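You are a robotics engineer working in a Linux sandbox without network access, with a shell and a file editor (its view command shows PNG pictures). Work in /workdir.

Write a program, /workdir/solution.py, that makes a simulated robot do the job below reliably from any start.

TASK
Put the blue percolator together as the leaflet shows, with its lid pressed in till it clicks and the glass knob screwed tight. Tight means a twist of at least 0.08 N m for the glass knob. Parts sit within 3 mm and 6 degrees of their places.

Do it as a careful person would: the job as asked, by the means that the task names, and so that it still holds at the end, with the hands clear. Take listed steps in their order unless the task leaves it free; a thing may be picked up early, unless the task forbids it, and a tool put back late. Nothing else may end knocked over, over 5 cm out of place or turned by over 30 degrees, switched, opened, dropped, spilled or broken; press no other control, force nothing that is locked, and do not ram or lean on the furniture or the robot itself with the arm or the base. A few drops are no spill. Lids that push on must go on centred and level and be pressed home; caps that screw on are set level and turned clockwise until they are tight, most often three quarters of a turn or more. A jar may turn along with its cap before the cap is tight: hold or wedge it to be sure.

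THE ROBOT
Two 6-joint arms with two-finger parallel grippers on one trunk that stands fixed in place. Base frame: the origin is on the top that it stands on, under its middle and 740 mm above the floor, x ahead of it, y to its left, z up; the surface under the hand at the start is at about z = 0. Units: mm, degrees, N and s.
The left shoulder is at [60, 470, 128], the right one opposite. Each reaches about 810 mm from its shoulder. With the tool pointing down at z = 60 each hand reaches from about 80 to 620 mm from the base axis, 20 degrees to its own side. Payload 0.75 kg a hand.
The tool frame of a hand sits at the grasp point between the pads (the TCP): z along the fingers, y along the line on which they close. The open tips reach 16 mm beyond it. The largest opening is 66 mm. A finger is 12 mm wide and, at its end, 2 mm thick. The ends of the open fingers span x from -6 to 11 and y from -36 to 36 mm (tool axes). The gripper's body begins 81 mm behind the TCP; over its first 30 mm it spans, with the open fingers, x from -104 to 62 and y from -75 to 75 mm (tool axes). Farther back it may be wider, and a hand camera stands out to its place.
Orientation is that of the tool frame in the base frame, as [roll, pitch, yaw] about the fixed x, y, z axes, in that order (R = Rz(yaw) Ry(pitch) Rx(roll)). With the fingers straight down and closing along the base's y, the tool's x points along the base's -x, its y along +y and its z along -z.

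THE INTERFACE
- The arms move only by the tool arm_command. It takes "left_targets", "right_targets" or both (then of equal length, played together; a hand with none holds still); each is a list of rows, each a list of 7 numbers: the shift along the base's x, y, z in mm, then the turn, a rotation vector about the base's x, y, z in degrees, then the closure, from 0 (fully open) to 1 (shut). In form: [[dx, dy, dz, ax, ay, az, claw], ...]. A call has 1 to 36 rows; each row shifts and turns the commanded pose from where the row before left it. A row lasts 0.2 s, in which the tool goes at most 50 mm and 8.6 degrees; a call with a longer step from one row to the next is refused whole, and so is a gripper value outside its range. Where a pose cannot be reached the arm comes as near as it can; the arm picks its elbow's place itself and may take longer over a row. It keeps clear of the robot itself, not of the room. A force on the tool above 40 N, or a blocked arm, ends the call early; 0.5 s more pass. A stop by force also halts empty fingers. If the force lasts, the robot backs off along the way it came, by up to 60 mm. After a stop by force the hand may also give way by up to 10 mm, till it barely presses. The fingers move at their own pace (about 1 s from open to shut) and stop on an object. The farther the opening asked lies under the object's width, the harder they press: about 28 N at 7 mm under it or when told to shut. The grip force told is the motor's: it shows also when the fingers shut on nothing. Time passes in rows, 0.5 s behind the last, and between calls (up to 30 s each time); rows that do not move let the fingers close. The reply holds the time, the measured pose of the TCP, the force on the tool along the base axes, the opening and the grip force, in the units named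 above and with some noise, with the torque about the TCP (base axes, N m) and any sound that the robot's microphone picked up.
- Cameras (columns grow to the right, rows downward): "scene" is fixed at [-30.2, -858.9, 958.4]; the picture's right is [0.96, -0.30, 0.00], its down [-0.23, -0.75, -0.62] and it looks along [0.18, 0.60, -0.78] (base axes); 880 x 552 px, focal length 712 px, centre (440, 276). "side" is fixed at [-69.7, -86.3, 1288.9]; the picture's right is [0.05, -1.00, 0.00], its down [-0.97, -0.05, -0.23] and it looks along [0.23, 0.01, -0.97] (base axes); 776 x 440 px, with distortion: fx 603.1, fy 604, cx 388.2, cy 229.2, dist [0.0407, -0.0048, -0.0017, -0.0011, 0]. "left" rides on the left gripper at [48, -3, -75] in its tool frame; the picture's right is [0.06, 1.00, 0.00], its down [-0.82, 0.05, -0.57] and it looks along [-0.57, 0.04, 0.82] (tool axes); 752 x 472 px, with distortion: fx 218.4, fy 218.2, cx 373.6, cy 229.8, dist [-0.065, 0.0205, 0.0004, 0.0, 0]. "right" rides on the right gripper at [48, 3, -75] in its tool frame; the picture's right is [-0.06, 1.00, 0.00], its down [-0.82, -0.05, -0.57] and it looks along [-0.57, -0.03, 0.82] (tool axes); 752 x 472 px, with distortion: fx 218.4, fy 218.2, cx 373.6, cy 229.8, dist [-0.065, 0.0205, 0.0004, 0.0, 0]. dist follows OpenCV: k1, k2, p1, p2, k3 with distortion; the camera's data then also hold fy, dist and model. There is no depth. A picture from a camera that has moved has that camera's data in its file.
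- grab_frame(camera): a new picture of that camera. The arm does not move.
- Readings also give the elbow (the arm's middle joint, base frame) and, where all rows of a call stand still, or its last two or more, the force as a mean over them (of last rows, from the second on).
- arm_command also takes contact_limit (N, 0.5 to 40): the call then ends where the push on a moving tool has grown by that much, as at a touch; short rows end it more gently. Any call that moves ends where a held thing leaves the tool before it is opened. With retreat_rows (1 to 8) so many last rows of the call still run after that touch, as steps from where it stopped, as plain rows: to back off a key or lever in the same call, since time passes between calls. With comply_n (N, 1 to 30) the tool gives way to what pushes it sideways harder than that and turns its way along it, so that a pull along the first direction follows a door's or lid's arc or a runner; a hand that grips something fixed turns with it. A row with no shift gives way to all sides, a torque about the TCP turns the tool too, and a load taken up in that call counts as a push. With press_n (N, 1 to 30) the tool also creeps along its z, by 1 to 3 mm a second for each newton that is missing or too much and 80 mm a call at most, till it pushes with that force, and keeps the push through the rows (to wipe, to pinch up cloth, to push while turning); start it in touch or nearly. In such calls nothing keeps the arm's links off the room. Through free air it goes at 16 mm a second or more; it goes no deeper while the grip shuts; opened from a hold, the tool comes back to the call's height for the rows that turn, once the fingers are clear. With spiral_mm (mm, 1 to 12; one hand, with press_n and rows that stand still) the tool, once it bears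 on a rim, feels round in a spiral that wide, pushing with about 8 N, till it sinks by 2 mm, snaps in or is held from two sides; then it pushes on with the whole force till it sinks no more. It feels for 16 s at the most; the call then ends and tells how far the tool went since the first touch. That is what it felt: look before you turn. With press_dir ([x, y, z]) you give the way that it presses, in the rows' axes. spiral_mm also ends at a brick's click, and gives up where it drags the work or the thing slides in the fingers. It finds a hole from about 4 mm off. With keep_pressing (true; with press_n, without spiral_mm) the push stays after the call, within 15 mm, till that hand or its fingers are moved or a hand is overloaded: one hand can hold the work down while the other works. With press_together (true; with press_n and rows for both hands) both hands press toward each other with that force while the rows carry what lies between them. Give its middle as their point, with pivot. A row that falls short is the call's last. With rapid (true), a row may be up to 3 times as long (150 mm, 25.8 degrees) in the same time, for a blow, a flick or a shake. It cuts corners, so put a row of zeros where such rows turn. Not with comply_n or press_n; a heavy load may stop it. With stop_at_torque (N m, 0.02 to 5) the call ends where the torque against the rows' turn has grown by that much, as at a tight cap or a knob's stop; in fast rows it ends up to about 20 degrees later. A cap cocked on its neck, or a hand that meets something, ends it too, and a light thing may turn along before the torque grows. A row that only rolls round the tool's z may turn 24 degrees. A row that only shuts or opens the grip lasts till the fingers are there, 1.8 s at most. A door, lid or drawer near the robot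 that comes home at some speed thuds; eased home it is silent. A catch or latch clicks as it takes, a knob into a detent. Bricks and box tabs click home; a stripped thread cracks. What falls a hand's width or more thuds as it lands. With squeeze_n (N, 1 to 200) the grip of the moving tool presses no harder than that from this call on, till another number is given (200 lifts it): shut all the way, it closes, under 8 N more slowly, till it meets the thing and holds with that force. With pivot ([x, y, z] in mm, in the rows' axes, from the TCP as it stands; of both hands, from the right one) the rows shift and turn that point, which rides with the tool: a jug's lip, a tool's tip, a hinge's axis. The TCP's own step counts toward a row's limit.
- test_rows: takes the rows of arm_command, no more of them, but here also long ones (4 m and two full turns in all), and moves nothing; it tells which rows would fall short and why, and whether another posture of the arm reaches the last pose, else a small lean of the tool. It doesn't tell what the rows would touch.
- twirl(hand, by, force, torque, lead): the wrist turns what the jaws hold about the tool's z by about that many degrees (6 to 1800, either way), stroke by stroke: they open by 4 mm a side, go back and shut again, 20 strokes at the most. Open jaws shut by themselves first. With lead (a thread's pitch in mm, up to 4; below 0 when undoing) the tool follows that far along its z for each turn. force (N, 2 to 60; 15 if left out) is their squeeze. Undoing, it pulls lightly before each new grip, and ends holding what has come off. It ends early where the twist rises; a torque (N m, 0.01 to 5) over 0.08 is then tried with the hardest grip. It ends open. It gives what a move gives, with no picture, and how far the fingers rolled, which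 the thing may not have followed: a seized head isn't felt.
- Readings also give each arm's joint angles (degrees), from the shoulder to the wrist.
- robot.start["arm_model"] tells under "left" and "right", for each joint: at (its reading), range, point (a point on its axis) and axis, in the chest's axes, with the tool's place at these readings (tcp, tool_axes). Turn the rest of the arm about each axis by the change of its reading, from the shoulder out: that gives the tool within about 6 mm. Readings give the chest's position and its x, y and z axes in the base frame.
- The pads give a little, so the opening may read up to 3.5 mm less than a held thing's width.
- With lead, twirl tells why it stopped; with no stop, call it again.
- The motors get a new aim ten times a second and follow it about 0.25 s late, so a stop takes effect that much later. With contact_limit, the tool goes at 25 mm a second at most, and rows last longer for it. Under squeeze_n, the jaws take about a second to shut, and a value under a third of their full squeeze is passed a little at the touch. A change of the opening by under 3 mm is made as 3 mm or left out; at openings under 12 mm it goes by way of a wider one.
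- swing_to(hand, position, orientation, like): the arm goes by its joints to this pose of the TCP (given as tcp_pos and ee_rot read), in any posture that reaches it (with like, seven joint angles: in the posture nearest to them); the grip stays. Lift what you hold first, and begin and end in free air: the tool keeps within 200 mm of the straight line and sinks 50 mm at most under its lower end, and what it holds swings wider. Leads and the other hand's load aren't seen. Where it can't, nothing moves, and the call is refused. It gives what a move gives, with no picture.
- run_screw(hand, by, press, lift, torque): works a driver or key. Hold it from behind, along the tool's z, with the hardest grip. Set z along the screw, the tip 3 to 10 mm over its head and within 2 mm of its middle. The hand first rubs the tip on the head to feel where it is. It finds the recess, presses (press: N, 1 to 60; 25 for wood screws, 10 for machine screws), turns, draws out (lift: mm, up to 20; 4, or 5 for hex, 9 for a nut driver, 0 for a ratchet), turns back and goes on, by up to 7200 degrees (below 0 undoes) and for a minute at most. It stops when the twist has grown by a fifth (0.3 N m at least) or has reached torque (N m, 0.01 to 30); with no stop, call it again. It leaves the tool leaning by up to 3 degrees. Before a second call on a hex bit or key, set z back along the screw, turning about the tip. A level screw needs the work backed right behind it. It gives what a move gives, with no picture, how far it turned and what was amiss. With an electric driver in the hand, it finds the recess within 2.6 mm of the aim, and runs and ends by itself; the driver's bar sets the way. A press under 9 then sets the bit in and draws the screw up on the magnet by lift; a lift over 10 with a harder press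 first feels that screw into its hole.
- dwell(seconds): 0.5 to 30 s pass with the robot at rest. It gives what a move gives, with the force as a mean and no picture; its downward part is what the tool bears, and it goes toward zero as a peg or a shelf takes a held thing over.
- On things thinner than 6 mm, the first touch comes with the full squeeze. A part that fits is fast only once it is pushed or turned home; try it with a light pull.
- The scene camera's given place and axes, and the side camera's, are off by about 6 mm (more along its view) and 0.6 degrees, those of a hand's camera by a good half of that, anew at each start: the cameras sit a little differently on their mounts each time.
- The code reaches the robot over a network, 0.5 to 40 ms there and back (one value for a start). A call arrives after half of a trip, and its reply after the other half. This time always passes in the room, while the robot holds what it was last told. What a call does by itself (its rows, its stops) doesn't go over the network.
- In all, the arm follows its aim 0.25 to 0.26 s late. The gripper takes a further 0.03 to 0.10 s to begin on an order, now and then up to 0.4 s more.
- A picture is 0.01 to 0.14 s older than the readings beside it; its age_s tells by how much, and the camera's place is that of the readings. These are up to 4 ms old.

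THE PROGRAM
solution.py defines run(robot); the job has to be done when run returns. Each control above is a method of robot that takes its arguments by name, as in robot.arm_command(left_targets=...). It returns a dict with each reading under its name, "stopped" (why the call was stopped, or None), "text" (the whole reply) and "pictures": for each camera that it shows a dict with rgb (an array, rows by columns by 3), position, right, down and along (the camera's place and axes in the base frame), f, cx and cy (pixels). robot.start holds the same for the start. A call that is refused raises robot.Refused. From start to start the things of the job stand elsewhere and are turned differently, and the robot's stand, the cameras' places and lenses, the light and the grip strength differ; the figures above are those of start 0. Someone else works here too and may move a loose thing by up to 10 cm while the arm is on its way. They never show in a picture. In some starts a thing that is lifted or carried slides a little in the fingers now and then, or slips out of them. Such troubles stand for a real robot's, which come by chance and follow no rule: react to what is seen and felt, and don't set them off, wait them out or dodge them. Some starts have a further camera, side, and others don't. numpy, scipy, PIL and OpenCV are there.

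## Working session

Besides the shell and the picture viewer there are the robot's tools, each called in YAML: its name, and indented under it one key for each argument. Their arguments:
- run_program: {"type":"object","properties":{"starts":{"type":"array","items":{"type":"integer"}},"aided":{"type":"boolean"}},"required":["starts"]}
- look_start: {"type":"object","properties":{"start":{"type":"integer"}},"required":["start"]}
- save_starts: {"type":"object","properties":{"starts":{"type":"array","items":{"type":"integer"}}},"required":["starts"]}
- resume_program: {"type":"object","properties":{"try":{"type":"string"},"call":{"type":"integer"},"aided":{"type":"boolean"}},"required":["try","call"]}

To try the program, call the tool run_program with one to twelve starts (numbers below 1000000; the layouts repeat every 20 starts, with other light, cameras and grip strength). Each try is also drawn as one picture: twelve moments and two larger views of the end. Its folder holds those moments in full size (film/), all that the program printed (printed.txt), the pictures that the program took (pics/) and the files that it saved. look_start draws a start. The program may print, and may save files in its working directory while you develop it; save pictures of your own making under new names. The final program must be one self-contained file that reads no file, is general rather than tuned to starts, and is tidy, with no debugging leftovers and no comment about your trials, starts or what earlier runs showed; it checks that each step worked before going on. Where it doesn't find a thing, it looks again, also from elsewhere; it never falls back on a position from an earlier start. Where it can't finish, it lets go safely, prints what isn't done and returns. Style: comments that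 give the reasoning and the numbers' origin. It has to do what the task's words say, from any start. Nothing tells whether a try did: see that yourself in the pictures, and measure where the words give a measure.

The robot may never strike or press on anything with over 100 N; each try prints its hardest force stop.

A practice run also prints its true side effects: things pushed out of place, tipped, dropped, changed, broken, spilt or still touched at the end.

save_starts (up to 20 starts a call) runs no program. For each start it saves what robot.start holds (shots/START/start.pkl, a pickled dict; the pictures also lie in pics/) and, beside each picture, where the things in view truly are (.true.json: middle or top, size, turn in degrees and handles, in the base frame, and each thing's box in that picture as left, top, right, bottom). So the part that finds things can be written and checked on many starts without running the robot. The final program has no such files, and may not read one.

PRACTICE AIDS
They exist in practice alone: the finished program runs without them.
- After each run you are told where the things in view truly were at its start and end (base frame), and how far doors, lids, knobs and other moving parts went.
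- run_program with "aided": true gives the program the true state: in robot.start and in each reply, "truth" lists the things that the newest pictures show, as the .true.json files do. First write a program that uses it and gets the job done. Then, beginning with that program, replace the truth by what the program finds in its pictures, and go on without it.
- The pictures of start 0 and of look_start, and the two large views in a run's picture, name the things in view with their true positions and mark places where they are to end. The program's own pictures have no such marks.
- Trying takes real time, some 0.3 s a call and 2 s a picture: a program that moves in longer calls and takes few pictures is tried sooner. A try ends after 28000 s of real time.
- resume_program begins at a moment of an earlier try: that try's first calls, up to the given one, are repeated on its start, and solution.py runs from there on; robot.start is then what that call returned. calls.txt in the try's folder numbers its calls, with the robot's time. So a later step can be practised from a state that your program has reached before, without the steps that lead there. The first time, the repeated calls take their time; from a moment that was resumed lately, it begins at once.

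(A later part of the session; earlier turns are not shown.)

```bash
cd /workdir && cat src/c_arm.py src/d_plan.py
```

```text
# ---------------------------------------------------------------- moving an arm

OPEN = 66.0
STIFFNESS = 1.7  # N for each millimetre that the aim lies below what the tool bears on


class Arm:
    """Moves one tool to true poses, making up for the arm's errors and for its joints' friction.

    The rows move the `aim`; when the tool comes from above, it trails the aim by `lead`.
    `drag` is the upward force that friction alone shows while the tool sinks.
    """

    def __init__(self, robot, side, world):
        self.robot, self.side, self.world = robot, side, world
        self.mounts = [inverse(read_pose(robot.start, side)) @ camera_pose(robot.start["pictures"][side])]
        self.clicked = False
        self.take(robot.start)
        self.aim, self.lead, self.drag = self.read, np.zeros(6), 0.0
        self.claw = max(0.0, 1 - self.gap / OPEN)

    def take(self, reply):
        self.read, self.gap = read_pose(reply, self.side), reply[self.side + "_finger_gap"]
        self.force, self.torque = reply[self.side + "_ft_force"][2], reply[self.side + "_wrist_torque"][2]
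        self.clicked |= any(word in str(reply.get("heard")) for word in ("snap", "click"))

    @property
    def tool(self):
        """The tool's true pose, as far as it is known."""
        return self.world.true_tool(self.side, self.read)

    def send(self, aims):
        """Takes the aim through these poses, in rows just inside their limits."""
        rows, aims = [], [reachable(self.side, aim, 2.5) for aim in aims]
        for last, this in zip([self.aim] + aims, aims):
            step = gap_between(last, this)
            count = int(max(norm(step[:3]) / 45, norm(step[3:]) / 8.4)) + 1
            rows += [[*map(float, step / count), float(self.claw)]] * count
        for first in range(0, len(rows), 36):
            reply = self.robot.arm_command(**{self.side + "_targets": rows[first:first + 36]})
            self.take(reply)
            if reply["stopped"] or "out of reach" in reply["text"]:
                self.aim = self.read  # the robot then counts on from where it got to
                raise Setback("the %s arm stopped: %s" % (self.side, reply["stopped"] or "out of reach"))
        self.aim = aims[-1]

    def grip(self, gap):
        """Sets the fingers; 0 shuts them on a part with the full squeeze."""
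        self.claw = 1 - min(gap, OPEN) / OPEN
        self.send([self.aim] * 3)

    def follow(self, tools):
        """A long move through these true poses, the last of which lies below the one before."""
        self.send([nudged(self.world.reading_for(self.side, T), self.lead) for T in tools])
        self.lead += 0.5 * (gap_between(self.read, self.aim) - self.lead)

    def move(self, tools):
        """A short move, counted from where the aim is: friction may leave it short, but never too long."""
        self.send([nudged(self.aim, gap_between(self.read, self.world.reading_for(self.side, T))) for T in tools])

    def rise(self, height):
        """Straight up; a second push makes up for what turning the friction round took."""
        goal = shifted(self.tool, z=height)
        for _ in range(3):
            left = goal[2, 3] - self.tool[2, 3]
            if left > 4:
                self.move([shifted(goal, z=-z) for z in np.linspace(left, 0, int(left / 15) + 2)[1:]])

    def miss(self, goal, point):
        """From where this point of the tool is to where it should be."""
        return carried(goal, point) - carried(self.tool, point)

    def push_aim(self, shift, twist, point):
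        """Shifts the aim, and turns it about this point of the tool."""
        lever = self.aim[:3, :3] @ point
        self.send([nudged(self.aim, np.r_[shift + lever - turn(twist) @ lever, twist])])

    def sideways(self, miss, within):
        """The correction of a level miss. Outward and across, different joints stick, so each is
        left alone once it is near enough, and else gets at least 0.5 mm, to get through the backlash."""
        out = way(joints_for(self.side, self.read)[0])
        parts = [(axis, miss @ axis) for axis in (out, np.cross(UP, out))]
        return sum((axis * np.sign(m) * np.clip(0.8 * abs(m), 0.5, 6) for axis, m in parts if abs(m) > within),
                   np.zeros(3))

    def approach(self, goal, point, within):
        """Sinks through free air to the goal, which shows the drag, and there corrects until this
        point of the tool is near its place and the tool's lean is right."""
        self.drag, tries = 3.0, 0
        # The joints stick and then jump by up to a millimetre, so trying for long gains nothing.
        while tries < 10:
            miss, twist = self.miss(goal, point), gap_between(self.tool, goal)[3:]
            shift = self.sideways(miss, within) + UP * max(0.8 * miss[2], -4) * (not -1.5 < miss[2] < 2.5)
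            twist *= 0.8 * (abs(twist) > [0.9, 0.9, 3])
            if not shift.any() and not twist.any():
                return
            self.push_aim(shift, twist, point)
            self.drag = max(self.drag, self.force)
            tries += 0.3 if norm(miss) > 4 else 1
        if norm(self.miss(goal, point)[:2]) > within + 2 or abs(self.miss(goal, point)[2]) > 5:
            raise Setback("the %s hand doesn't get to its place" % self.side)

    def lower(self, goal, point, step, within, force=4.5, until=lambda: False):
        """Sinks toward the goal in steps, staying over it. False if something bore this force first."""
        waited, travel = 0, 40 - self.miss(goal, point)[2]
        while (left := -self.miss(goal, point)[2]) > 0.7 and not until():
            miss = self.miss(goal, point)
            waited = waited + 1 if norm(miss[:2]) > 2 * within + 0.2 and waited < 4 else 0
            sink = 0.0 if waited else min(step, max(0.8 * left, 1.0))
            self.push_aim(self.sideways(miss, within) - UP * sink, np.zeros(3), point)
            travel -= sink
            # Readings over 40 N would stop the arm.
            if self.force > min(self.drag + force, 36) or travel < 0:
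                return False
            if left + self.miss(goal, point)[2] > 0.8 * step:  # it sank freely: the drag follows the posture
                self.drag += np.clip(self.force - self.drag, -0.2, 0.5)
        return True

    def jiggle(self):
        """Circles by a little more than the joints' backlash, so that a part caught on an edge slips off it."""
        self.send([shifted(self.aim, *2.5 * way(a)) for a in range(0, 361, 60)] + [self.aim])

    def ease(self):
        """Takes back the push, so that the hand doesn't drop when the fingers open."""
        self.send([shifted(self.aim, z=max(0.0, self.force - self.drag) / STIFFNESS)])

    def shoot(self):
        """A picture of the hand's camera, taken at rest."""
        self.send([self.aim])
        picture = self.robot.grab_frame(camera=self.side)["pictures"][self.side]
        # Where the readings put the camera on the tool is noisy by 0.1 mm; the mean is not.
        self.mounts.append(inverse(self.read) @ camera_pose(picture))
        mean = np.mean(self.mounts, axis=0)
        return Shot(picture, self.side, pose(mean[:3, 3], nearest_rotation(mean[:3, :3])), self.gap)


# ---------------------------------------------------------------- finding a way

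TIP = np.array([4.5, 0.0, 16.5])  # the middle between the fingertips' ends, tool frame
OVER_THINGS = 6  # the extra cost of a millimetre that a part is carried over something
PARK = {side: pose([300, place[1], 330], downward(0)) for side, place in SHOULDER.items()}


def hand_points(gap):
    """Points on the hand, tool frame: the fingers, the box that the task gives, the wrist."""
    fingers = [(x, side * (gap / 2 + y), z) for side in (1, -1) for x, y, z in
               [(0, 2, 16), (10, 2, 16), (-6, 3, 0), (12, 9, 0), (-13, 5, -20), (16, 18, -20),
                (-22, 7, -45), (22, 28, -40), (-27, 25, -65), (28, 30, -65)]]
    body = [(x, y, z) for x in np.linspace(-104, 62, 8) for y in np.linspace(-75, 75, 7)
            for z in (-81, -125) if z == -81 or x in (-104, 62) or abs(y) == 75]
    wrist = [(*(45 * way(a)[:2]), z) for a in range(0, 360, 45) for z in (-160, -200, -235)]
    return np.array(fingers + body + wrist + [(60, -20, -62), (60, 20, -62)], float)


def part_points(name, T):
    """Points on a part that stands at T."""
    corners = [(r, z) for r, z in SHAPES[name].profile if r > 0.6 * SHAPES[name].radius]
    return carried(T, [(*(r * way(a)[:2]), z) for r, z in corners for a in range(0, 360, 30)])


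class Room:
    """What is in the way: upright cylinders, rods, and the leaflet on its stand."""

    def __init__(self, world, but=()):
        # The camera mast and the arms' bases, measured in pictures.
        self.posts = [(0, 0, 50, 45), (0, 0, 35, 100)]
        for x, y, _ in SHOULDER.values():
            self.posts += [(x, y, 100, 20), (x, y, 90, 75), (x, y, 60, 165), (x - 130, y, 75, 70)]
        self.rods = [(np.array([0, 0, 90.0]), np.array([-160, 0, 560.0]), 22)]
        self.leaflet = world.leaflet
        for name in world.anchor:
            if name in but or world.holder[name]:
                continue
            T, shape = world.where(name), SHAPES[name]
            if name == "stem":
                self.rods.append((T[:3, 3], carried(T, UP * shape.height), 12))
            top = carried(T, UP * (16 if name == "stem" else shape.height))[2]
            self.posts.append((T[0, 3], T[1, 3], shape.radius, top))
            if name == "pot":  # handle and spout stand out to 98 mm; all round, while their side is unknown
                for heading in world.handles:
                    self.posts += [(*(T[:2, 3] + r * way(heading)[:2]), 14, top) for r in (66, 87)]

    def clearance(self, points):
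        """The distance of each point from the nearest thing."""
        x, y, z = np.moveaxis(points, -1, 0)
        room = []
        for px, py, radius, top in self.posts:
            out, over = np.hypot(x - px, y - py) - radius, z - top
            room.append(np.where((out > 0) & (over > 0), np.hypot(out, over), np.maximum(out, over)))
        for a, b, radius in self.rods:
            along = np.clip((points - a) @ (b - a) / norm(b - a) ** 2, 0, 1)
            room.append(norm(points - a - along[..., None] * (b - a), axis=-1) - radius)
        if self.leaflet is not None:
            u, v, w = np.moveaxis(carried(inverse(self.leaflet), points), -1, 0)
            room.append(np.max([abs(u) - 210, 0.454 * w - 0.891 * (v + 96), w - 265,
                                0.21 * w + 0.978 * (v - 96)], axis=0))
        return np.min(room, axis=0)

    def around(self, tools, points):
        """The least clearance of these points of the tool, at each of its poses."""
        return self.clearance(np.array([carried(T, points) for T in tools])).min(1)


def polar(side, tool):
    """A tool pose as bearing and distance from the shoulder, height, heading off the bearing, and the rest."""
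    out = tool[:3, 3] - SHOULDER[side]
    bearing, heading = heading_of(out), heading_of(tool[:3, 1]) - 90
    return np.r_[bearing, norm(out[:2]), tool[2, 3], (heading - bearing + 180) % 360 - 180,
                 turn_of(turn([0, 0, -heading]) @ tool[:3, :3] @ downward(0))]


def from_polar(side, p):
    return pose([*(SHOULDER[side] + p[1] * way(p[0]))[:2], p[2]],
                turn([0, 0, p[0] + p[3]]) @ turn(p[4:]) @ downward(0))


def route(side, start, goal, room, hand, load):
    """The cost and the poses of the best way round the shoulder, for these points of the hand and its load.

    It keeps 30 mm clear. An empty hand stays up; a load is kept low and off other things, in case it slips.
    """
    a, b = polar(side, start), polar(side, shifted(goal, z=15))
    count = int(max(norm(goal[:2, 3] - start[:2, 3]) / 30, abs(b[0] + b[3] - a[0] - a[3]) / 8)) + 2
    points, up, ways = np.vstack([hand, load]), np.eye(7)[2], []
    low = a[2] + 45 - carried(start, load)[:, 2].min() if len(load) else max(a[2], b[2])
    for bulge in (0, -70, 70, -140):
        steps = [a + t * (b - a) + np.eye(7)[1] * bulge * np.sin(np.pi * t) for t in np.linspace(0, 1, count)]
        flat = np.array([carried(from_polar(side, p * (1 - up)), points) for p in steps])
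        heights = np.r_[max(a[2], low), np.full(count - 2, low), max(b[2], low)]
        tight = np.ones(count, bool)
        while tight.any():
            tight[tight] = room.clearance(flat[tight] + heights[tight, None, None] * UP).min(1) < 30
            tight &= heights < 330
            heights[tight] += 20
        # Up once and down once, a step early and a step late, as the arm cuts corners.
        early = np.maximum.accumulate(np.r_[heights[1:], heights[-1]].clip(heights[0]))
        late = np.maximum.accumulate(np.r_[heights[-2::-1], heights[0]].clip(heights[-1]))[::-1]
        steps = [a] + [p * (1 - up) + z * up for p, z in zip(steps, np.minimum(early, late))] + [b]
        tools = [start]
        for p, q in zip(steps, steps[1:]):
            if norm(q - p) > 0.5:
                tools += [reachable(side, from_polar(side, r), 5)
                          for r in np.linspace(p, q, int(abs(q[2] - p[2]) / 30) + 2)[1:]]
        tools = tools[1:] + [goal]
        clear = room.around(tools, points)
        lengths = norm(np.diff([T[:3, 3] for T in [start] + tools], axis=0), axis=1)
        if len(load):
            held = np.array([carried(T, load) for T in tools])
            lengths *= 1 + held[..., 2].min(1) / 100 + OVER_THINGS * (room.clearance(held * [1, 1, 0]).min(1) < 10)
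        if clear.min() > min(0, room.around([start, goal], points).min()) - 3:
            ways.append((lengths.sum() + (np.maximum(0, 30 - clear) ** 2).sum(), tools))
    return min(ways, key=lambda w: w[0], default=(np.inf, None))


# How each part is taken: the fingertips' height on it, the gap that then reads, the opening (the
# basket is taken by its inner tube), the most that the tool may tilt before a finger fouls the
# part or the pot, how far aside it is held for a look past it, and its foot's height in the pot.
Grip = namedtuple("Grip", "tip width opening tilt aside seat")
GRIPS = {"stem": Grip(108, 7.6, 36, 24, 0, 4), "basket": Grip(29.5, 13.6, 25, 12, 47, 76),
         "plate": Grip(10.5, 19.0, 44, 18, 47, 116), "lid": Grip(22.5, 33.2, 58, 18, 47, 129),
         "knob": Grip(7.5, 31.8, 60, 18, 35, 155.5)}
TURNING_TIP = 15.5  # the knob sinks 5.5 mm into its socket, so it is turned with a higher grip than it is carried
MOUTH = {"stem": ("pot", 135), "basket": ("stem", 135), "plate": ("stem", 135), "lid": ("pot", 135),
         "knob": ("lid", 28)}  # the part that each goes into or over, and the height on it
KNOB_STOPS = [(-8, 0), (30, 0)]  # the knob is turned from its seat up to where the hand swings back
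HOVER, NEAR = 65, 15  # heights of the fingertips over a part's top, for the two looks before a grasp


def hold_for(name, tilt, tip=None):
    """A part's pose in the tool frame once it is grasped; a tilt dips one corner of the fingertips."""
    R = downward(0, tilt)
    return inverse(pose(((tip or GRIPS[name].tip) + 5 * abs(np.sin(np.radians(tilt)))) * UP - R @ TIP, R))


def overlap(name, hold):
    """How far a held part stands up between the fingers."""
    return SHAPES[name].height - carried(inverse(hold), TIP)[2]


def tool_for(hold, place, heading):
    """The tool's pose at which a part, held so, stands upright at this place."""
    R = downward(heading)
    axis = R @ hold[:3, 2]
    across = np.cross(axis, UP)
    R = turn(across / max(norm(across), 1e-9) * np.degrees(np.arctan2(norm(across), axis[2]))) @ R
    return pose(place - R @ hold[:3, 3], R)


def gets_there(side, tool, hand):
    """Whether the arm takes this pose: it refuses to bring the hand under 90 mm within 112 mm of its own axis."""
    x, y, z = (carried(tool, hand) - SHOULDER[side] * [1, 1, 0]).T
    return in_reach(side, tool) and not ((np.hypot(x, y) < 115) & (z < 93)).any()


def clearance_at(room, side, name, hold, place, heading, stops):
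    """The hand's least clearance with the part at these (up, ahead) from the place; -1 out of reach."""
    hand = hand_points(GRIPS[name].opening)
    tools = [tool_for(hold, place + up * UP + ahead * way(heading), heading) for up, ahead in stops]
    return room.around(tools, hand).min() if all(gets_there(side, T, hand) for T in tools) else -1.0


def stance(room, side, name, hold, place, stops):
    """The cost and the heading of the best stance at a place: facing outward, and 20 mm clear."""
    best, out = (np.inf, None), place - SHOULDER[side]
    for off in sorted(range(-135, 136, 15), key=abs) if norm(out[:2]) < 660 else ():
        if abs(off) / 12 < best[0]:
            clear = clearance_at(room, side, name, hold, place, heading_of(out) + off, stops)
            cost = abs(off) / 12 + max(0, 20 - clear) ** 2 / 5
            if clear > 3 and cost < best[0]:
                best = (cost, heading_of(out) + off)
    return best


def stance_on_top(room, side, name, hold, place):
    """The stance for taking a part from the top, or for putting it there."""
    over = overlap(name, hold)
    return stance(room, side, name, hold, place, [(0, 0), (over + NEAR, 0), (over + HOVER, 0)])


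def knob_stroke(room, side, hold, place):
    """The longest run of headings, clockwise, through which the hand can turn the knob at this place."""
    bearing, runs = heading_of(place - SHOULDER[side]), [[]]
    for off in range(150, -151, -10):
        if clearance_at(room, side, "knob", hold, place, bearing + off, KNOB_STOPS) > 12:
            runs[-1].append(bearing + off)
        else:
            runs.append([])
    return max(runs, key=len)


def stance_at_pot(world, side, name, hold):
    """The stance for putting a part in. The knob's is the start of a stroke, with the tool upright."""
    room = Room(world, but=world.together("pot"))
    base, height = MOUTH[name]
    mouth = carried(world.where(base), height * UP)
    if name == "knob":
        stroke = knob_stroke(room, side, hold, mouth)
        return (8 - len(stroke) / 4, stroke[0]) if len(stroke) > 7 and hold[2, 2] < -0.99 else (np.inf, None)
    return stance(room, side, name, hold, mouth, [(35, GRIPS[name].aside), (GRIPS[name].seat - mouth[2], 0)])


def free_spots(room, name):
    """Places well inside the top's edges where a part can stand with room round it."""
    spots = np.array([(x, y, 0.0) for x in range(20, 461, 30) for y in range(-330, 331, 30)])
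    return spots[room.clearance(spots + 3 * UP) > SHAPES[name].radius + 35]


def plan(world, name, failed):
    """The arm and the tilt to take a part with, and where to put it down (None: in the pot).

    Often no arm reaches both the part and the pot; then it goes by way of the top between the arms.
    Each time that an arm and a tilt have failed counts against them.
    """
    room, most = Room(world, but=[name]), GRIPS[name].tilt
    means = list(itertools.product(SHOULDER, (0, most / 2, most, -most / 2, -most)))
    holds = [hold_for(name, tilt) for _, tilt in means]
    leg = np.array([25 + abs(tilt) for _, tilt in means])  # the cost of carrying the part once

    def costs(place):
        return np.array([stance_on_top(room, side, name, hold, place)[0] for (side, _), hold in zip(means, holds)])
    first = costs(world.where(name)[:3, 3]) + leg + [20 * failed.count(m) ** 2 for m in means]
    last = np.array([stance_at_pot(world, side, name, hold)[0] for (side, _), hold in zip(means, holds)])
    best = (min(first + last), means[np.argmin(first + last)], None)
    if best[0] > 2 * min(leg):
        spots = free_spots(room, name)
        table = np.array([costs(spot) for spot in spots])
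        onward = (table + leg + last).min(1)
        onward = np.minimum(onward, (table + leg + (table + onward[:, None]).min(0)).min(1))
        # Of equally good spots, one that has room and lies on the way.
        detour = sum(norm(spots - world.where(end)[:3, 3], axis=1) for end in (name, "pot"))
        total = first + table + (onward + 150 / room.clearance(spots + 3 * UP) + detour / 150)[:, None]
        spot, how = np.unravel_index(total.argmin(), total.shape)
        if total.min() < best[0]:
            best = (total.min(), means[how], spots[spot])
    if not np.isfinite(best[0]):
        raise Failed("no arm can bring the %s to the pot" % name)
    return *best[1], best[2]
```

```bash
cd /workdir && cat src/e_find.py
```

```text
# ---------------------------------------------------------------- finding the things

# Seen from above, each part is a disc that is less yellow than the wooden top. Its radius and
# height, and the range of the blue and the green tint that `tint` gives on it.
DISCS = {"pot": (44, 135, (0.4, 9), (-9, 9)), "lid": (44, 11, (0.4, 1.25), (-9, 9)),
         "knob": (12, 15, (0.06, 0.5), (0.03, 0.14)), "stem": (21, 6, (0.0, 0.5), (-9, 0.035)),
         "plate": (27, 8, (0.0, 0.5), (-9, 0.035)), "basket": (27, 44, (0.0, 0.5), (-9, 0.035))}
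# The leans at which each part can come to rest on the top.
RESTS = {"stem": (0, 99), "basket": (0, 90, 180), "plate": (0, 180), "lid": (0, 180), "knob": (0, 95, 126, 180)}
LYING, PERCHED = np.array([4, 4, 1, 2, 2, 4.0]), np.array([5, 5, 6, 6, 6, 2.0])  # doubts about a fallen part
STANDING = np.array([1, 1, 0.05, 0.02, 0.02, 0.01])  # the doubt about a part that stands on the top


def plane(xs, ys, z):
    return np.stack(np.broadcast_arrays(xs, ys[:, None], z), -1)


def read_off(shot, image, points):
    """The image at these points (camera frame, rows by columns), nan where they don't show."""
    pixels = shot.pixels(points)
    return np.where(sample(shot.free, pixels, cv2.INTER_NEAREST) > 0, sample(image, pixels), np.nan)


def mean_of(values, axis=None):
    """The mean of what isn't nan; 0 if all is."""
    return np.nansum(values, axis) / np.maximum(np.isfinite(values).sum(axis), 1)


def tint(world, shot):
    """Notes how much bluer than the wood each pixel is, and how much greener than a grey of that tint.

    Both are logarithms of ratios to red, which shading leaves as they are.
    """
    logs = np.log(cv2.GaussianBlur(shot.rgb.astype(np.float32), (0, 0), 1.0) + 6)
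    blue, green = logs[..., 2] - logs[..., 0], logs[..., 1] - logs[..., 0]
    top = carried(world.seen_from(shot), plane(np.arange(-100, 500, 10.0), np.arange(-650, 480, 10.0), 0.0))
    # Things may cover half of the top in a picture, but all are bluer than the wood.
    blue, green = (t - np.nanpercentile(np.append(read_off(shot, t, top), t.mean()), 35) for t in (blue, green))
    shot.blue, shot.green = blue, green - 0.38 * blue


def right_colour(shot, name, T):
    """Whether a part at T (camera frame) has its colour, as far as it shows."""
    radius, height, *ranges = DISCS[name]
    points = carried(T, [[k * radius * way(a) + height * UP for a in range(0, 360, 20)] for k in (0.76, 0.92)])
    values = [read_off(shot, image, points) for image in (shot.blue, shot.green)]
    return np.isfinite(values[0]).sum() < 6 or all(low < np.nanmedian(v) < high
                                                   for v, (low, high) in zip(values, ranges))


def blobs(world, shot, name):
    """The likeliest places of a part, going by the colour of its disc against the wood round it."""
    radius, height = DISCS[name][:2]
    T, cell = world.seen_from(shot), radius / 6
    eye = inverse(T)[:3, 3]
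    if eye[2] < height + 30:
        return []
    # Out to 60 degrees from straight down; beyond that the discs are too flat to tell.
    span = np.arange(-1.7, 1.7, cell / (eye[2] - height)) * (eye[2] - height)
    grid = plane(eye[0] + span, eye[1] + span, height)
    enamel = name in ("pot", "lid")
    values = read_off(shot, shot.blue if enamel else np.minimum(shot.blue, 0.25), carried(T, grid))
    seen = np.isfinite(values).astype(np.float32)
    values = np.nan_to_num(values).astype(np.float32)

    def mean(outer, inner=-1.0):
        r = np.hypot(*np.mgrid[-7:8, -7:8])
        kernel = ((r > inner) & (r < outer)).astype(np.float32)
        share, total = (cv2.filter2D(image, -1, kernel / kernel.sum()) for image in (seen, values))
        return np.where(share > 0.6, total / np.maximum(share, 0.1), np.nan)
    patch = mean(1.5)
    ring = np.sort([np.roll(patch, np.round(10 * way(a)[:2]).astype(int), (0, 1))
                    for a in range(0, 360, 30)], axis=0)
    # The fifth bluest of 12 patches: the part's own body may cover a few, a larger thing covers more.
    around = np.take_along_axis(ring, np.maximum(np.isfinite(ring).sum(0) * 2 // 3 - 1, 0)[None], 0)[0]
    score = np.nan_to_num(mean(5.1) - around)
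    if name == "pot":  # with the basket in it, it is a blue ring round a grey middle
        score = np.fmax(score, mean(6.4, 4.3) - mean(3.5))
    peaks = (score == cv2.dilate(score, np.ones((11, 11)))) & (score > (0.3 if enamel else 0.04))
    peaks &= enamel | (around < 0.13)
    places = grid[peaks][np.argsort(-score[peaks])] * [1, 1, 0]
    places = places[Room(world, but=SHAPES).clearance(places + 3 * UP) > 0]
    return [p for p in places if right_colour(shot, name, T @ pose(p))][:6]


def hollowness(shot, name, T):
    """From -1 to 1: the plate's flat top is lit evenly all round, the basket's inside is not."""
    points = carried(T, [[r * way(a) + DISCS[name][1] * UP for a in range(0, 360, 15)] for r in range(15, 24, 2)])
    light = np.median(2 * np.log(read_off(shot, shot.image[..., 0].copy(), points)), axis=0)
    # The spread is about 0.08 on the plate and 0.29 in the basket.
    return np.clip((np.nanstd(light) - 0.15) / 0.06, -1, 1) if np.isfinite(light).sum() > 8 else 0.0


def sightings(world, shot, name):
    """Fits of a part standing on the top, each with its `place` and a `merit` that is above 0 if it is likely."""
    T, found = world.seen_from(shot), []
    axes = np.kron(np.eye(2), T[:3, :3])
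    spread = axes @ np.diag([4.0, 4.0, 6.0, 2.5, 2.5, 0.01]) ** 2 @ axes.T
    for place in blobs(world, shot, name):
        fit = Match(shot, SHAPES[name], T @ pose(place), np.zeros(6), spread, world.unhidden(shot, name))
        fit.place = (inverse(T) @ fit.pose)[:3, 3] * [1, 1, 0]
        # Clutter reaches a share of about 0.35, more for the knob's short outline.
        fit.merit = (fit.share - {"basket": 0.3, "knob": 0.4}.get(name, 0.36)) * fit.whole
        taken = any(norm(world.where(n)[:2, 3] - fit.place[:2]) < SHAPES[n].radius + 10
                    for n in world.anchor if n != name and not world.holder[n])
        if fit.merit > 0 and fit.whole > 0.55 and not taken and right_colour(shot, name, fit.pose):
            if {"basket": "plate", "plate": "basket"}.get(name) in set(SHAPES) - set(world.anchor):
                # From above, the outlines of these two are nearly alike.
                fit.merit *= hollowness(shot, name, fit.pose) * (1 if name == "basket" else -1)
            found.append(fit)
    return found


def identify(world, shots, name):
    """Finds a part that stands anywhere on the top, and enters it in the filter. False if it isn't seen."""
    fits = [fit for shot in shots for fit in sightings(world, shot, name)]
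    # Views agree within about 50 mm before the arms' errors are learnt.
    support = [fit.merit + sum(f.merit for f in fits if f.shot is not fit.shot and norm(f.place - fit.place) < 50)
               for fit in fits]
    likely = [(total + fit.merit, fit) for total, fit in zip(support, fits) if total > 0.05 and fit.merit > 0]
    if not likely:
        return False
    best = max(likely, key=lambda entry: entry[0])[1]
    world.put(name, pose(best.place), STANDING * [30, 30, 1, 1, 1, 1])
    world.accept(world.match(best.shot, name, best.pose))
    # The shots that showed the part by themselves come first: they leave the others less to search.
    merits = {id(f.shot): f.merit for f in fits if norm(f.place - best.place) < 50}
    for shot in sorted(shots, key=lambda s: -merits.get(id(s), 0)):
        if shot is not best.shot:
            confirm(world, shot, name)
    return True


def confirm(world, shot, name):
    """Learns from a shot if it shows the part where the filter allows it to be; returns the match if so."""
    found = world.match(shot, name)
    if found.count < 22:
        return None
    # Clutter reaches a share of about 0.3; more the shorter the piece of outline and the wider the search.
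    wide = 0.0 if world.holder[name] else np.clip(0.015 * (found.reach - 3), 0, 0.15)
    if found.share < 0.3 + wide + (0.03 if found.whole > 0.6 else 10 / found.count):
        return None
    # For six degrees of freedom, a surprise over 17 is rarer than 1 in 100: the part may have shifted.
    if found.surprise > 17 and not world.holder[name] and found.share > 0.5:
        world.doubt(world.together(name), [8, 8, 0, 0, 0, 0])
        found = world.match(shot, name, found.pose)
    if found.surprise > 30:
        return None
    if name in ("lid", "knob") and not world.holder[name] and not world.on[name]:
        if not right_colour(shot, name, found.pose):
            return None
    world.accept(found)
    return found


def strays(world, shots):
    """Places where something unknown lies on the top: they are bluer than the wood in every shot."""
    grid = plane(np.arange(-160, 660, 3.0), np.arange(-800, 660, 3.0), 14.0)
    tints = np.array([read_off(shot, shot.blue, carried(world.seen_from(shot), grid)) for shot in shots])
    # The shots agree only to a few millimetres, and the stem is thin.
    wider = np.array([cv2.dilate(np.nan_to_num(t, nan=-1.0), np.ones((3, 3))) for t in tints])
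    least = np.where(np.isnan(tints), 9, wider).min(0).astype(np.float32)
    rise = cv2.morphologyEx(least, cv2.MORPH_TOPHAT, np.ones((41, 41)))  # drops all that is wider than the lid
    odd = (rise > 0.06) & (np.isfinite(tints).sum(0) > 1) & (Room(world).clearance(grid - 11 * UP) > 8)
    _, _, stats, middles = cv2.connectedComponentsWithStats(odd.astype(np.uint8))
    return [grid[round(row), round(column)] * [1, 1, 0]
            for area, (column, row) in zip(9 * stats[1:, 4], middles[1:]) if 250 < area < 12000]


def poses_on_top(name, place):
    """The ways in which a part can lie at about this place."""
    shape, poses = SHAPES[name], []
    for lean in RESTS[name]:
        if lean % 180:
            ways = [(heading, along * way(heading)) for heading in range(0, 360, 10)
                    for along in np.linspace(-1, 1, int(shape.height / 18)) * (shape.height - 30) / 2.5]
        else:
            ways = [(0, offset) for offset in plane(*[np.arange(-12.0, 13, 6)] * 2, 0.0).reshape(-1, 3)]
        for heading, offset in ways:
            T = pose(R=turn(lean * way(heading + 90)))
            poses.append(shifted(T, *place + offset - shape.middle(T) * [1, 1, 0] - shape.span(T)[0] * UP))
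    return poses


def poses_on_pot(name, pot):
    """The ways in which a part can end on the pot: in its seat, or about the mouth, leaning inward or outward."""
    shape, poses = SHAPES[name], [pose(pot + GRIPS[name].seat * UP)]
    for heading, off, lean in itertools.product(range(0, 360, 20), (6, 18, 30, 42), (-50, -30, -12, 0, 12, 30, 50)):
        T = pose(R=turn(lean * way(heading + 90)))
        poses.append(shifted(T, *pot + off * way(heading) + (SHAPES["pot"].height - abs(lean) / 10) * UP))
    return poses


def locate(world, shots, name, poses, doubt):
    """The share of its outline that close shots bear out at the best of these poses, and that pose refined."""
    shape, scored, best = SHAPES[name], [], (0.0, None)
    nudges = np.random.default_rng(0).normal(size=(300, 6)) * doubt
    views = [(shot, world.seen_from(shot), cv2.GaussianBlur(shot.edges, (0, 0), 1.5), world.unhidden(shot, name))
             for shot in shots]
    for T in poses:
        total, count = np.zeros(len(nudges)), 40  # as if that many points had no edge: little outline says little
        for shot, C, field, in_view in views:
            outline = project(shot, shape, C @ T, in_view)
            if len(outline[0]):
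                total += agreement(field, *outline, nudges @ np.kron(np.eye(2), C[:3, :3]).T).sum(1)
                count += len(outline[0])
        scored.append((total.max() / count, round(lean_of(T)), nudged(T, nudges[total.argmax()])))
    scored.sort(key=lambda entry: (entry[1], -entry[0]))
    for _, alike in itertools.groupby(scored, key=lambda entry: entry[1]):
        for _, _, T in list(alike)[:4]:
            trial, fits = copy.deepcopy(world), []
            trial.put(name, T, 0.6 * doubt)
            for shot in shots:
                fits.append(trial.match(shot, name))
                trial.accept(fits[-1])
            share = sum(f.worth * f.count for f in fits if f.count) / (20 + sum(f.count for f in fits))
            if share > best[0]:
                best = (share, trial.where(name))
    return best


def find_leaflet(world, shots):
    """The leaflet's pose: its foot is a 420 mm line with bare wood before it and beyond its ends."""
    xs, ys = np.arange(-100, 900, 8.0), np.arange(-1000, 1000, 8.0)
    grid = plane(xs, ys, 0.0)
    paper = mean_of(np.array([np.clip(read_off(s, s.blue, carried(world.seen_from(s), grid)) / 0.08 - 1, 0, 1)
                              for s in shots]), 0).astype(np.float32)
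    best, offsets = (0.55, None), plane(*[np.arange(-280, 281, 8.0)] * 2, 0.0)
    for yaw in range(-135, -44, 3):
        along, behind = abs(offsets @ way(yaw)), offsets @ way(yaw + 90)
        inside = (along < 205) & (behind > 0) & (behind < 35)
        before, beyond = (along < 205) & (behind < 0) & (behind > -35), (abs(along - 245) < 25) & (abs(behind) < 15)
        kernel = inside / inside.sum() - before / before.sum() - 0.6 * beyond / beyond.sum()
        score = cv2.filter2D(paper, -1, kernel) * (abs(xs - 420) < 240)
        row, column = np.unravel_index(score.argmax(), score.shape)
        if score[row, column] > best[0]:
            best = (score[row, column], pose(grid[row, column] + 96 * way(yaw + 90), turn([0, 0, yaw])))
    return best[1]


def find_handle(world, shots):
    """The heading of the pot's handle: it and the spout opposite are darker than the wood beside them."""
    # Points (r, z) on the middle lines of the handle and, with r below 0, of the spout.
    line = np.array([(70, 115), (82, 114), (92, 103), (92, 88), (92, 72), (92, 56), (84, 38), (70, 36),
                     (-68, 57), (-74, 72), (-76, 88), (-77, 104), (-84, 117), (-91, 127)], float)
    headings = np.arange(0, 360, 3)
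    points = np.array([line[:, :1] * way(h) + line[:, 1:] * UP for h in headings])
    darkness = []
    for shot in shots:
        T = world.seen_from(shot, "pot")
        eye, flat = inverse(T)[:3, 3], points.reshape(-1, 3)
        covered = SHAPES["pot"].hides(flat, eye, 3) | SHAPES["pot"].hides(flat, 2 * flat - eye, 3)
        red = np.log(read_off(shot, shot.image[..., 0].copy(), carried(T, points)))
        red[covered.reshape(red.shape)] = np.nan
        darkness.append(np.clip(np.minimum(np.roll(red, 4, 0), np.roll(red, -4, 0)) - red, 0, 0.3))
    return float(headings[np.nansum(darkness, axis=(0, 2)).argmax()])
```

```bash
cd /workdir && sed -n 1,330p src/f_job.py
```

```text
# ---------------------------------------------------------------- the job

def high_views(**stops):
    """Poses 320 mm up, from their bearing and distance from the shoulder and their heading off the bearing."""
    return [(side, from_polar(side, np.r_[bearing, distance, 320, off, 0, 0, 0]))
            for side in stops for bearing, distance, off in stops[side]]


# The first views show nearly all that the arms reach twice; the others look from elsewhere.
FIRST_VIEWS = high_views(
    left=[(-30, 230, -40), (-30, 370, 40), (-75, 420, -40), (-60, 230, -40), (-90, 230, 40)],
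    right=[(-45, 230, -40), (-15, 230, -40), (30, 230, 0), (30, 230, 40), (45, 370, 40), (90, 230, 40)])
MORE_VIEWS = high_views(
    left=[(-15, 370, -40), (-45, 400, 0), (-75, 230, -40), (-105, 330, 0)],
    right=[(-60, 300, -40), (15, 230, -40), (15, 360, 0), (45, 230, 40), (90, 380, 0)])

# Doubts about a part in the tool frame: just after a grasp, from one look to the next, after a slide.
GRASPED = np.array([1.2, 0.5, 1.2, 1.5, 2.0, 0.1])
CREEP = np.array([0.4, 0.05, 0.4, 0.3, 0.8, 0.0])
SLID = np.array([3.0, 0.3, 4.0, 2.0, 7.0, 0.0])
SEATED = np.array([0.8, 0.8, 1.0, 0.7, 0.7, 0.1])  # the play of a part in its seat

PITCH, THREAD = 4.0, 360  # the knob's travel in a turn, and how far it turns until it is snug
# N on the knob. The firmer push keeps the pot from turning along; beyond it, the knob slides in the fingers.
PRESS, FIRM = 6.0, 13.0
TIGHT = 0.13  # N m over the free-running torque: the 0.08 asked for, and three times the doubt in that difference


class Job:
    def __init__(self, robot):
        self.world = World()
        self.arms = {side: Arm(robot, side, self.world) for side in SHOULDER}
        self.placed = {}  # the parts that are in or on the pot, with their heights
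        self.done = []  # those of them that need nothing more
        self.turns = []  # the angle and the torque of each step by which the knob was turned
        self.failed = []  # the arms and tilts with which the next part couldn't be taken
        self.doubts = []  # what a check left open
        self.lost_at = {}  # where parts were before they went missing

    # ------------------------------------------------------------ going about and looking

    def held(self, arm):
        return next((name for name, side in self.world.holder.items() if side == arm.side), None)

    def body(self, arm):
        """Points on a hand, and points on what it holds, tool frame."""
        name = self.held(arm)
        return hand_points(arm.gap), part_points(name, self.world.where(name)) if name else np.zeros((0, 3))

    def make_way(self, arm):
        for other in self.arms.values():
            if other is not arm:
                self.park(other)

    def travel(self, arm, goal):
        """Takes a hand to a pose near things. A long move may end 25 mm low, so it is aimed that much higher."""
        self.make_way(arm)
        self.go(arm, shifted(goal, z=25))
        arm.move([goal])

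    def go(self, arm, goal):
        tools = route(arm.side, arm.tool, goal, Room(self.world), *self.body(arm))[1]
        if tools is None:
            raise Setback("no clear way for the %s hand" % arm.side)
        arm.follow(tools)

    def park(self, arm):
        if norm(gap_between(arm.tool, PARK[arm.side])) > 45:
            self.go(arm, PARK[arm.side])

    def look(self, arm, fingers=False):
        """Takes a picture and learns from it; the shot's `seen` names the parts that it confirmed."""
        world, shot, held = self.world, arm.shoot(), self.held(arm)
        if fingers and not held:  # they show where the camera sits on the hand
            found = world.match(shot, "tool")
            if found.share > 0.6:
                world.accept(found)
        world.mask_fingers(shot)
        tint(world, shot)
        shot.seen = set()
        if held:
            for doubt in (CREEP, SLID):
                world.doubt([held], doubt)
                if confirm(world, shot, held):
                    shot.seen.add(held)
                    break
        # In its socket, the glass knob shows too little of its outline to be measured.
        far = {name: norm(world.seen_from(shot, name)[:3, 3]) for name in world.anchor
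               if not world.holder[name] and world.on[name] != "lid"}
        shot.seen |= {name for name in sorted(far, key=far.get) if far[name] < 550 and confirm(world, shot, name)}
        return shot

    def sight(self, arm, name, fingers=False):
        """Looks at a part, and makes sure that it still is where it was."""
        world, shot = self.world, self.look(arm, fingers)
        lot = world.together(name)
        if shot.seen & set(lot):
            return
        world.doubt(lot, [6, 6, 0, 0, 0, 0])
        world.doubt([arm.side], ARM_ERRORS / 5)
        if [part for part in lot if confirm(world, shot, part)]:
            return
        self.lost_at[name] = world.where(name)[:3, 3]
        self.failed.clear()
        for part in lot:
            world.forget(part)
        self.recognise([shot], [name])
        raise Setback("the %s isn't where it was" % name)

    def recognise(self, shots, names):
        """Enters those of these parts that the shots show."""
        world = self.world
        for name in names:
            if name not in world.anchor and identify(world, shots, name) and name == "pot":
                world.handles = range(0, 360, 20)
                for inner in self.placed:
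                    if inner in ("lid", "knob") or "lid" not in self.placed:
                        self.seat(inner)
        if "pot" in world.anchor and len(world.handles) > 2 and len(shots) > 3:
            handle = find_handle(world, shots)
            world.handles = [handle, handle + 180]

    def view_from(self, side, tool):
        """A list with the shot from this pose; it is empty if what the hand holds is in the way of going there."""
        arm = self.arms[side]
        if Room(self.world).around([tool], np.vstack(self.body(arm)))[0] < 25:
            return []
        self.make_way(arm)
        self.go(arm, tool)
        return [self.look(arm, fingers=True)]

    def survey(self, views):
        """Looks over the whole top, and enters all that stands on it."""
        world = self.world
        shots = [shot for view in views for shot in self.view_from(*view)]
        loose = [name for name in DISCS if name not in self.placed and not world.holder.get(name)]
        for name in set(loose[1:]) - set().union(*(shot.seen for shot in shots)):
            if views is FIRST_VIEWS:
                world.forget(name)
        self.recognise(shots, [name for name in loose if name in ("pot", "lid")])
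        if world.leaflet is None:
            world.leaflet = find_leaflet(world, shots)
        self.recognise(shots, loose)

    def seek(self, name, place):
        """Looks for a part from the views that best show where it last was, a free hand's first."""
        def unfitness(view):
            side, tool = view
            return norm(carried(tool, [-90, 0, 0])[:2] - place[:2]) + 120 * bool(self.held(self.arms[side]))
        shots = []
        for view in sorted(FIRST_VIEWS + MORE_VIEWS, key=unfitness)[:5]:
            if name not in self.world.anchor:
                shots += self.view_from(*view)
                self.recognise(shots[-2:], [name])

    def find(self, name):
        """Makes sure that a part's place is known."""
        if name in self.lost_at:
            self.seek(name, self.lost_at.pop(name))
        for views in (FIRST_VIEWS, MORE_VIEWS, FIRST_VIEWS):
            if name not in self.world.anchor:
                self.survey(views)
        if name not in self.world.anchor:
            raise Failed("can't find the " + name)

    # ------------------------------------------------------------ taking and leaving a part

    def grasp(self, arm, name, hold, heading):
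        """From just over a part, closes the fingers on it."""
        world, over = self.world, overlap(name, hold)

        def at(up):
            return tool_for(hold, world.where(name)[:3, 3] + up * UP, heading)
        arm.approach(at(over + 5), TIP, 0.8)
        if not arm.lower(at(4), TIP, 6, 0.9) or not arm.lower(at(0.3), TIP, 2, 0.7):
            if -arm.miss(at(0), TIP)[2] > 2.5:
                raise Setback("the fingers met something above the %s" % name)
        self.look(arm)
        if norm(arm.miss(at(0), TIP)[:2]) > 4:
            raise Setback("the %s isn't between the fingers" % name)
        arm.grip(0)
        if abs(arm.gap - GRIPS[name].width) > 2.5:
            raise Setback("the fingers closed to %.0f mm, which isn't the %s" % (arm.gap, name))
        taken = inverse(arm.tool) @ world.where(name)
        taken[1, 3] = -taken[1, 2] * (SHAPES[name].height - over)  # the fingers draw it to their middle
        world.put(name, taken, GRASPED, holder=arm.side)

    def pick(self, arm, name, tilt):
        world, hold = self.world, hold_for(name, tilt)
        planned, over = world.where(name)[:3, 3], overlap(name, hold)
        heading = stance_on_top(Room(world, but=[name]), arm.side, name, hold, planned)[1]
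        arm.grip(GRIPS[name].opening)
        self.travel(arm, tool_for(hold, planned + (over + HOVER) * UP, heading))
        self.sight(arm, name, fingers=True)
        arm.move([tool_for(hold, world.where(name)[:3, 3] + (over + up) * UP, heading) for up in (HOVER - 15, NEAR)])
        self.sight(arm, name)
        self.grasp(arm, name, hold, heading)
        arm.rise(35)
        self.check_hold(arm, name)
        self.look(arm)

    def check_hold(self, arm, name):
        if arm.gap < GRIPS[name].width - 5:
            raise Setback("the %s has left the fingers" % name)

    def let_go(self, arm, name):
        """Opens the fingers and draws them up until they are over the part."""
        hold = self.world.where(name)
        arm.ease()
        self.world.put(name, arm.tool @ hold, [2, 2, 2, 1, 1, 0.1])
        arm.grip(GRIPS[name].opening if name != "stem" else 24)
        arm.rise(overlap(name, hold) + NEAR + 5)

    def put_down(self, arm, name, spot):
        """Stands the held part on the top, at this spot or else at the nearest free one."""
        world, room = self.world, Room(self.world)
        spots = sorted(free_spots(room, name), key=lambda s: norm(s - arm.tool[:3, 3]))
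        for spot in ([] if spot is None else [spot]) + spots:
            heading = stance_on_top(room, arm.side, name, world.where(name), spot)[1]
            if heading is not None and room.clearance(spot + 3 * UP) > SHAPES[name].radius + 25:
                break
        else:
            raise Failed("there is no room to put the %s down" % name)

        def at(up):
            return tool_for(world.where(name), spot + up * UP, heading)
        self.travel(arm, at(30))
        self.look(arm)
        self.check_hold(arm, name)
        foot = world.where(name)[:3, 3]
        arm.approach(at(12), foot, 2.0)
        arm.lower(at(-12), foot, 2.0, 2.0, force=3.5)
        self.let_go(arm, name)
        world.put(name, pose(world.where(name)[:3, 3] * [1, 1, 0]), STANDING * [3, 3, 1, 1, 1, 1])
        self.sight(arm, name)

    # ------------------------------------------------------------ putting a part in

    def seat(self, name, doubt=SEATED):
        """Enters a placed part as sitting on the axis of what holds it."""
        base = "lid" if name == "knob" else "pot"
        self.world.put(name, pose([*self.world.where(base)[:2, 3], self.placed[name]]), doubt, on=base)

    def height(self, arm, name):
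        """How high the held part's foot is."""
        return (arm.tool @ self.world.where(name))[2, 3]

    def draw_out(self, arm, name, why):
        """Lifts the held part back over its mouth, for another try."""
        base, height = MOUTH[name]
        arm.rise(max(0.0, carried(self.world.where(base), height * UP)[2] - self.height(arm, name)) + 20)
        self.world.doubt(self.world.together("pot"), [2, 2, 0, 0, 0, 0])
        raise Setback("the %s %s" % (name, why))

    def bring(self, arm, name, above, heading):
        """Carries the held part up beside the pot, and from there to a little aside from the pose above its mouth.

        The part hides what is right under it; ahead of the mouth or beside it, the camera looks past it.
        """
        room, ways = Room(self.world), []
        for off in range(-135, 181, 45):
            aside = shifted(above, *GRIPS[name].aside * way(heading + np.clip(off, -50, 50)))
            entry = shifted(above, *(SHAPES["pot"].radius + SHAPES[name].radius + 15) * way(heading + off))
            if in_reach(arm.side, aside) and in_reach(arm.side, entry):
                cost = route(arm.side, arm.tool, entry, room, *self.body(arm))[0]
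                ways.append((cost + OVER_THINGS * norm(aside - entry), entry, aside))
        aside = shifted(above, *GRIPS[name].aside * way(heading))
        ways.append((route(arm.side, arm.tool, aside, room, *self.body(arm))[0], aside, aside))
        _, entry, aside = min(ways, key=lambda w: w[0])
        self.travel(arm, entry)
        arm.move([aside])

    def fit(self, arm, name, heading):
        """Brings the held part over its mouth, lines it up by two looks, and lowers it until it bears."""
        world, grip, (base, height) = self.world, GRIPS[name], MOUTH[name]

        def over(up):
            return tool_for(world.where(name), carried(world.where(base), height * UP) + up * UP, heading)

        def seated(up):
            return tool_for(world.where(name), np.r_[world.where("pot")[:2, 3], grip.seat + up], heading)
        self.bring(arm, name, over(26), heading)
        self.check_hold(arm, name)
        self.sight(arm, "pot")
        arm.move([over(26), over(20)])
        arm.approach(over(10), world.where(name)[:3, 3], 1.5)
        self.look(arm)
        self.check_hold(arm, name)
        foot = world.where(name)[:3, 3]
        arm.approach(over(4), foot, 1.0 if name == "stem" else 0.5)
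        sunk = True
        if name == "stem":  # it has 18 mm of room in the mouth, but a narrow well to find in the floor
            sunk = arm.lower(seated(24), foot, 15, 1.5)
            if sunk:
                self.look(arm)
                foot = world.where(name)[:3, 3]
                arm.approach(seated(12), foot, 0.6)
        elif name in ("basket", "plate"):
            sunk = arm.lower(over(-7), foot, 2, 0.35) and arm.lower(seated(5), foot, 6, 0.8)
        if sunk:
            arm.lower(seated(-7), foot, 2, 0.5)
        if 2.5 < self.height(arm, name) - grip.seat < 9 and name != "knob":
            arm.jiggle()
            arm.lower(seated(-7), foot, 2, 1.0)
        above = self.height(arm, name) - grip.seat
        if above > (7 if name == "stem" else 3.5):  # pictures tell the thin stem's height poorly
            self.draw_out(arm, name, "stuck %.0f mm above its seat" % above)
        if name == "lid":
            self.press_home(arm, seated(-20), foot)
        self.placed[name] = grip.seat
        if name != "knob":
            self.leave(arm, name, heading)

    def leave(self, arm, name, heading):
        """Lets go of a seated part, and looks whether it is within 3 mm and 6 degrees, less a margin."""
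        world, hold = self.world, self.world.where(name)
        self.let_go(arm, name)
        if name == "lid":  # pressing shifts the light pot a little
            world.doubt(world.together("pot"), [2, 2, 0, 0, 0, 0])
            for hidden in ("stem", "basket", "plate"):
                world.forget(hidden)
        self.seat(name, 2.5 * SEATED)
        self.look(arm)
        off = inverse(world.where("pot")) @ world.where(name)
        if norm(off[:2, 3]) > 2.5 or lean_of(off) > 4.5:
            if name != "lid":
                self.grasp(arm, name, hold, heading)
                del self.placed[name]
                self.draw_out(arm, name, "sat askew")
            self.doubts.append("the %s doesn't look right in its seat" % name)
```

```bash
cd /workdir && sed -n '331,$p' src/f_job.py
```

```text
        self.done.append(name)

    def press_home(self, arm, goal, foot):
        """Pushes the lid until it clicks; a push fit takes up to 25 N."""
        for _ in range(3):
            arm.lower(goal, foot, 1.5, 0.7, force=31, until=lambda: arm.clicked)
            if arm.clicked:
                return
            arm.ease()
        self.doubts.append("the lid's click wasn't heard")

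    def screw(self):
        """One stroke on the knob, which sits on its thread: from a fresh grip as far round as the wrist goes."""
        world, hold = self.world, hold_for("knob", 0, TURNING_TIP)
        if sum(step for step, _ in self.turns) > 2 * THREAD:
            raise Failed("the knob doesn't get tight")
        if not world.holder["knob"]:
            stances = {side: stance_at_pot(world, side, "knob", hold) for side in self.arms}
            side = min(stances, key=lambda s: stances[s][0])
            arm, heading = self.arms[side], stances[side][1]
            if heading is None:
                raise Failed("no arm can turn the knob")
            over = overlap("knob", hold) + NEAR
            arm.grip(GRIPS["knob"].opening)
            self.travel(arm, tool_for(hold, world.where("knob")[:3, 3] + (over + 5) * UP, heading))
            self.sight(arm, "pot")
            self.grasp(arm, "knob", hold, heading)
            arm.lower(shifted(arm.tool, z=-10), TIP, 2, 1.0, force=PRESS)
        arm = self.arms[world.holder["knob"]]
        room, place = Room(world, but=SHAPES), (arm.tool @ world.where("knob"))[:3, 3]
        heading = last = heading_of(arm.tool[:3, 1]) - 90
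        # The carrying grip leaves room for a quarter turn, which starts the thread.
        most = 360 if self.turns else 90
        while heading - last < most and clearance_at(room, arm.side, "knob", hold, place, last - 10, KNOB_STOPS) > 8:
            last -= 10
        tight = self.twist(arm, heading, last)
        self.placed["knob"] = self.height(arm, "knob")
        self.let_go(arm, "knob")
        world.doubt(world.together("pot"), [3, 3, 0, 0, 0, 0])  # the light pot follows the hand a little
        self.seat("knob", SEATED / 2)
        if tight:
            self.done.append("knob")

    def twist(self, arm, heading, last):
        """One stroke about the knob's own axis, pressing on it; True once the knob is tight.

        The steps in which the thread runs free show how much of the torque is the wrist's friction.
        """
        world, hold = self.world, self.world.where("knob")
        foot, place = hold[:3, 3], (arm.tool @ hold)[:3, 3]
        lowest = carried(world.where("lid"), SHAPES["lid"].height * UP)[2] + 2  # for the fingertips
        while heading > last + 1:
            steps, torques = np.reshape(self.turns, (-1, 2)).T
            free = np.median(torques[:20]) if len(torques) > 3 else 0.05
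            snug = steps.sum() > THREAD - 40 or (len(torques) > 1 and torques[-2:].mean() > free + 0.06)
            step = min(8.0 if snug else 15.0, heading - last)
            place[2] = self.height(arm, "knob")
            fix = arm.sideways(place - carried(arm.tool, foot), 2.0 if snug else 0.9)
            sink = (arm.drag + (FIRM if snug else PRESS) - arm.force) / STIFFNESS / 2 + PITCH * step / 360
            fix[2] = -np.clip(sink, -0.8, 1.5 * (carried(arm.tool, TIP)[2] > lowest))
            parts = np.linspace(0, 1, int(step / 4) + 2)
            arc = [world.reading_for(arm.side, tool_for(hold, place, heading - k * step)) for k in parts]
            arm.send([nudged(arm.aim, gap_between(arc[0], T) + k * np.r_[fix, 0, 0, 0])
                      for k, T in zip(parts[1:], arc[1:])])
            heading -= step
            readings = [arm.torque]
            while len(readings) < 4 and np.mean(readings) > free + TIGHT - 0.02:  # one reading is noisy by 0.03 N m
                arm.send([arm.aim])
                readings.append(arm.torque)
            self.turns.append((step, np.mean(readings)))
            # A torque that stays a little lower through four steps is as sure; the pot then turns along.
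            lasting = len(torques) > 4 and np.mean([*torques[-3:], np.mean(readings)]) > free + TIGHT - 0.02
            if lasting or np.mean(readings) > free + TIGHT:
                if steps.sum() < THREAD - 90:
                    self.doubts.append("the knob got tight early, so it may be cocked")
                return True
        return False

    # ------------------------------------------------------------ the whole

    def recover(self):
        """After a setback: gives up what has left the fingers, and draws the hands up."""
        for arm in self.arms.values():
            name = self.held(arm)
            if name in self.placed:
                self.let_go(arm, name)
                self.seat(name)
            elif name and arm.gap < GRIPS[name].width - 5:
                self.world.forget(name)
                self.lost_at[name] = arm.tool[:3, 3]
            if not self.held(arm) and arm.claw == 1:
                arm.grip(arm.gap + 10)
            if arm.tool[2, 3] < 200:
                arm.rise(min(70.0, 210 - arm.tool[2, 3]))

    def advance(self, name):
        """Takes a part one leg further: to a spot on the top, into its seat, or one stroke down its thread."""
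        world, spot = self.world, None
        self.find("pot")
        if name in self.placed:
            return self.screw() if name == "knob" else self.done.append(name)
        self.find(name)
        if not world.holder[name]:
            side, tilt, spot = plan(world, name, self.failed)
            self.failed.append((side, tilt))
            self.pick(self.arms[side], name, tilt)
            self.failed.clear()
        arm = self.arms[world.holder[name]]
        heading = stance_at_pot(world, arm.side, name, world.where(name))[1]
        if spot is None and heading is not None:
            self.fit(arm, name, heading)
        else:
            self.put_down(arm, name, spot)

    def add(self, name):
        """Gets one part into its place, starting afresh from what is known after each setback."""
        setbacks, shaken = 0, False
        for arm in self.arms.values():
            arm.clicked = False
        while name not in self.done:
            try:
                if shaken:
                    self.recover()
                shaken = False
                self.advance(name)
            except Setback as what:
                print("Setback: %s." % what)
                setbacks, shaken = setbacks + 1, True
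                if setbacks > 8:
                    raise Failed("too many setbacks with the " + name) from what

    def finish(self, arm):
        """Puts down what the hand still holds, and takes it out of the way."""
        for _ in range(3):
            try:
                if name := self.held(arm):
                    self.recover()
                    if self.held(arm):
                        self.put_down(arm, name, None)
                return self.park(arm)
            except (Setback, Failed, arm.robot.Refused) as what:
                print("Setback: %s." % what)


def run(robot):
    job = Job(robot)
    try:
        for name in GRIPS:
            job.add(name)
    except (Failed, robot.Refused) as why:
        print("Stopped: %s." % why)
    for arm in job.arms.values():
        job.finish(arm)
    left = ["the %s isn't in place" % name for name in GRIPS if name not in job.done] + job.doubts
    print("Not done: %s." % "; ".join(left) if left else "The percolator is put together.")
```

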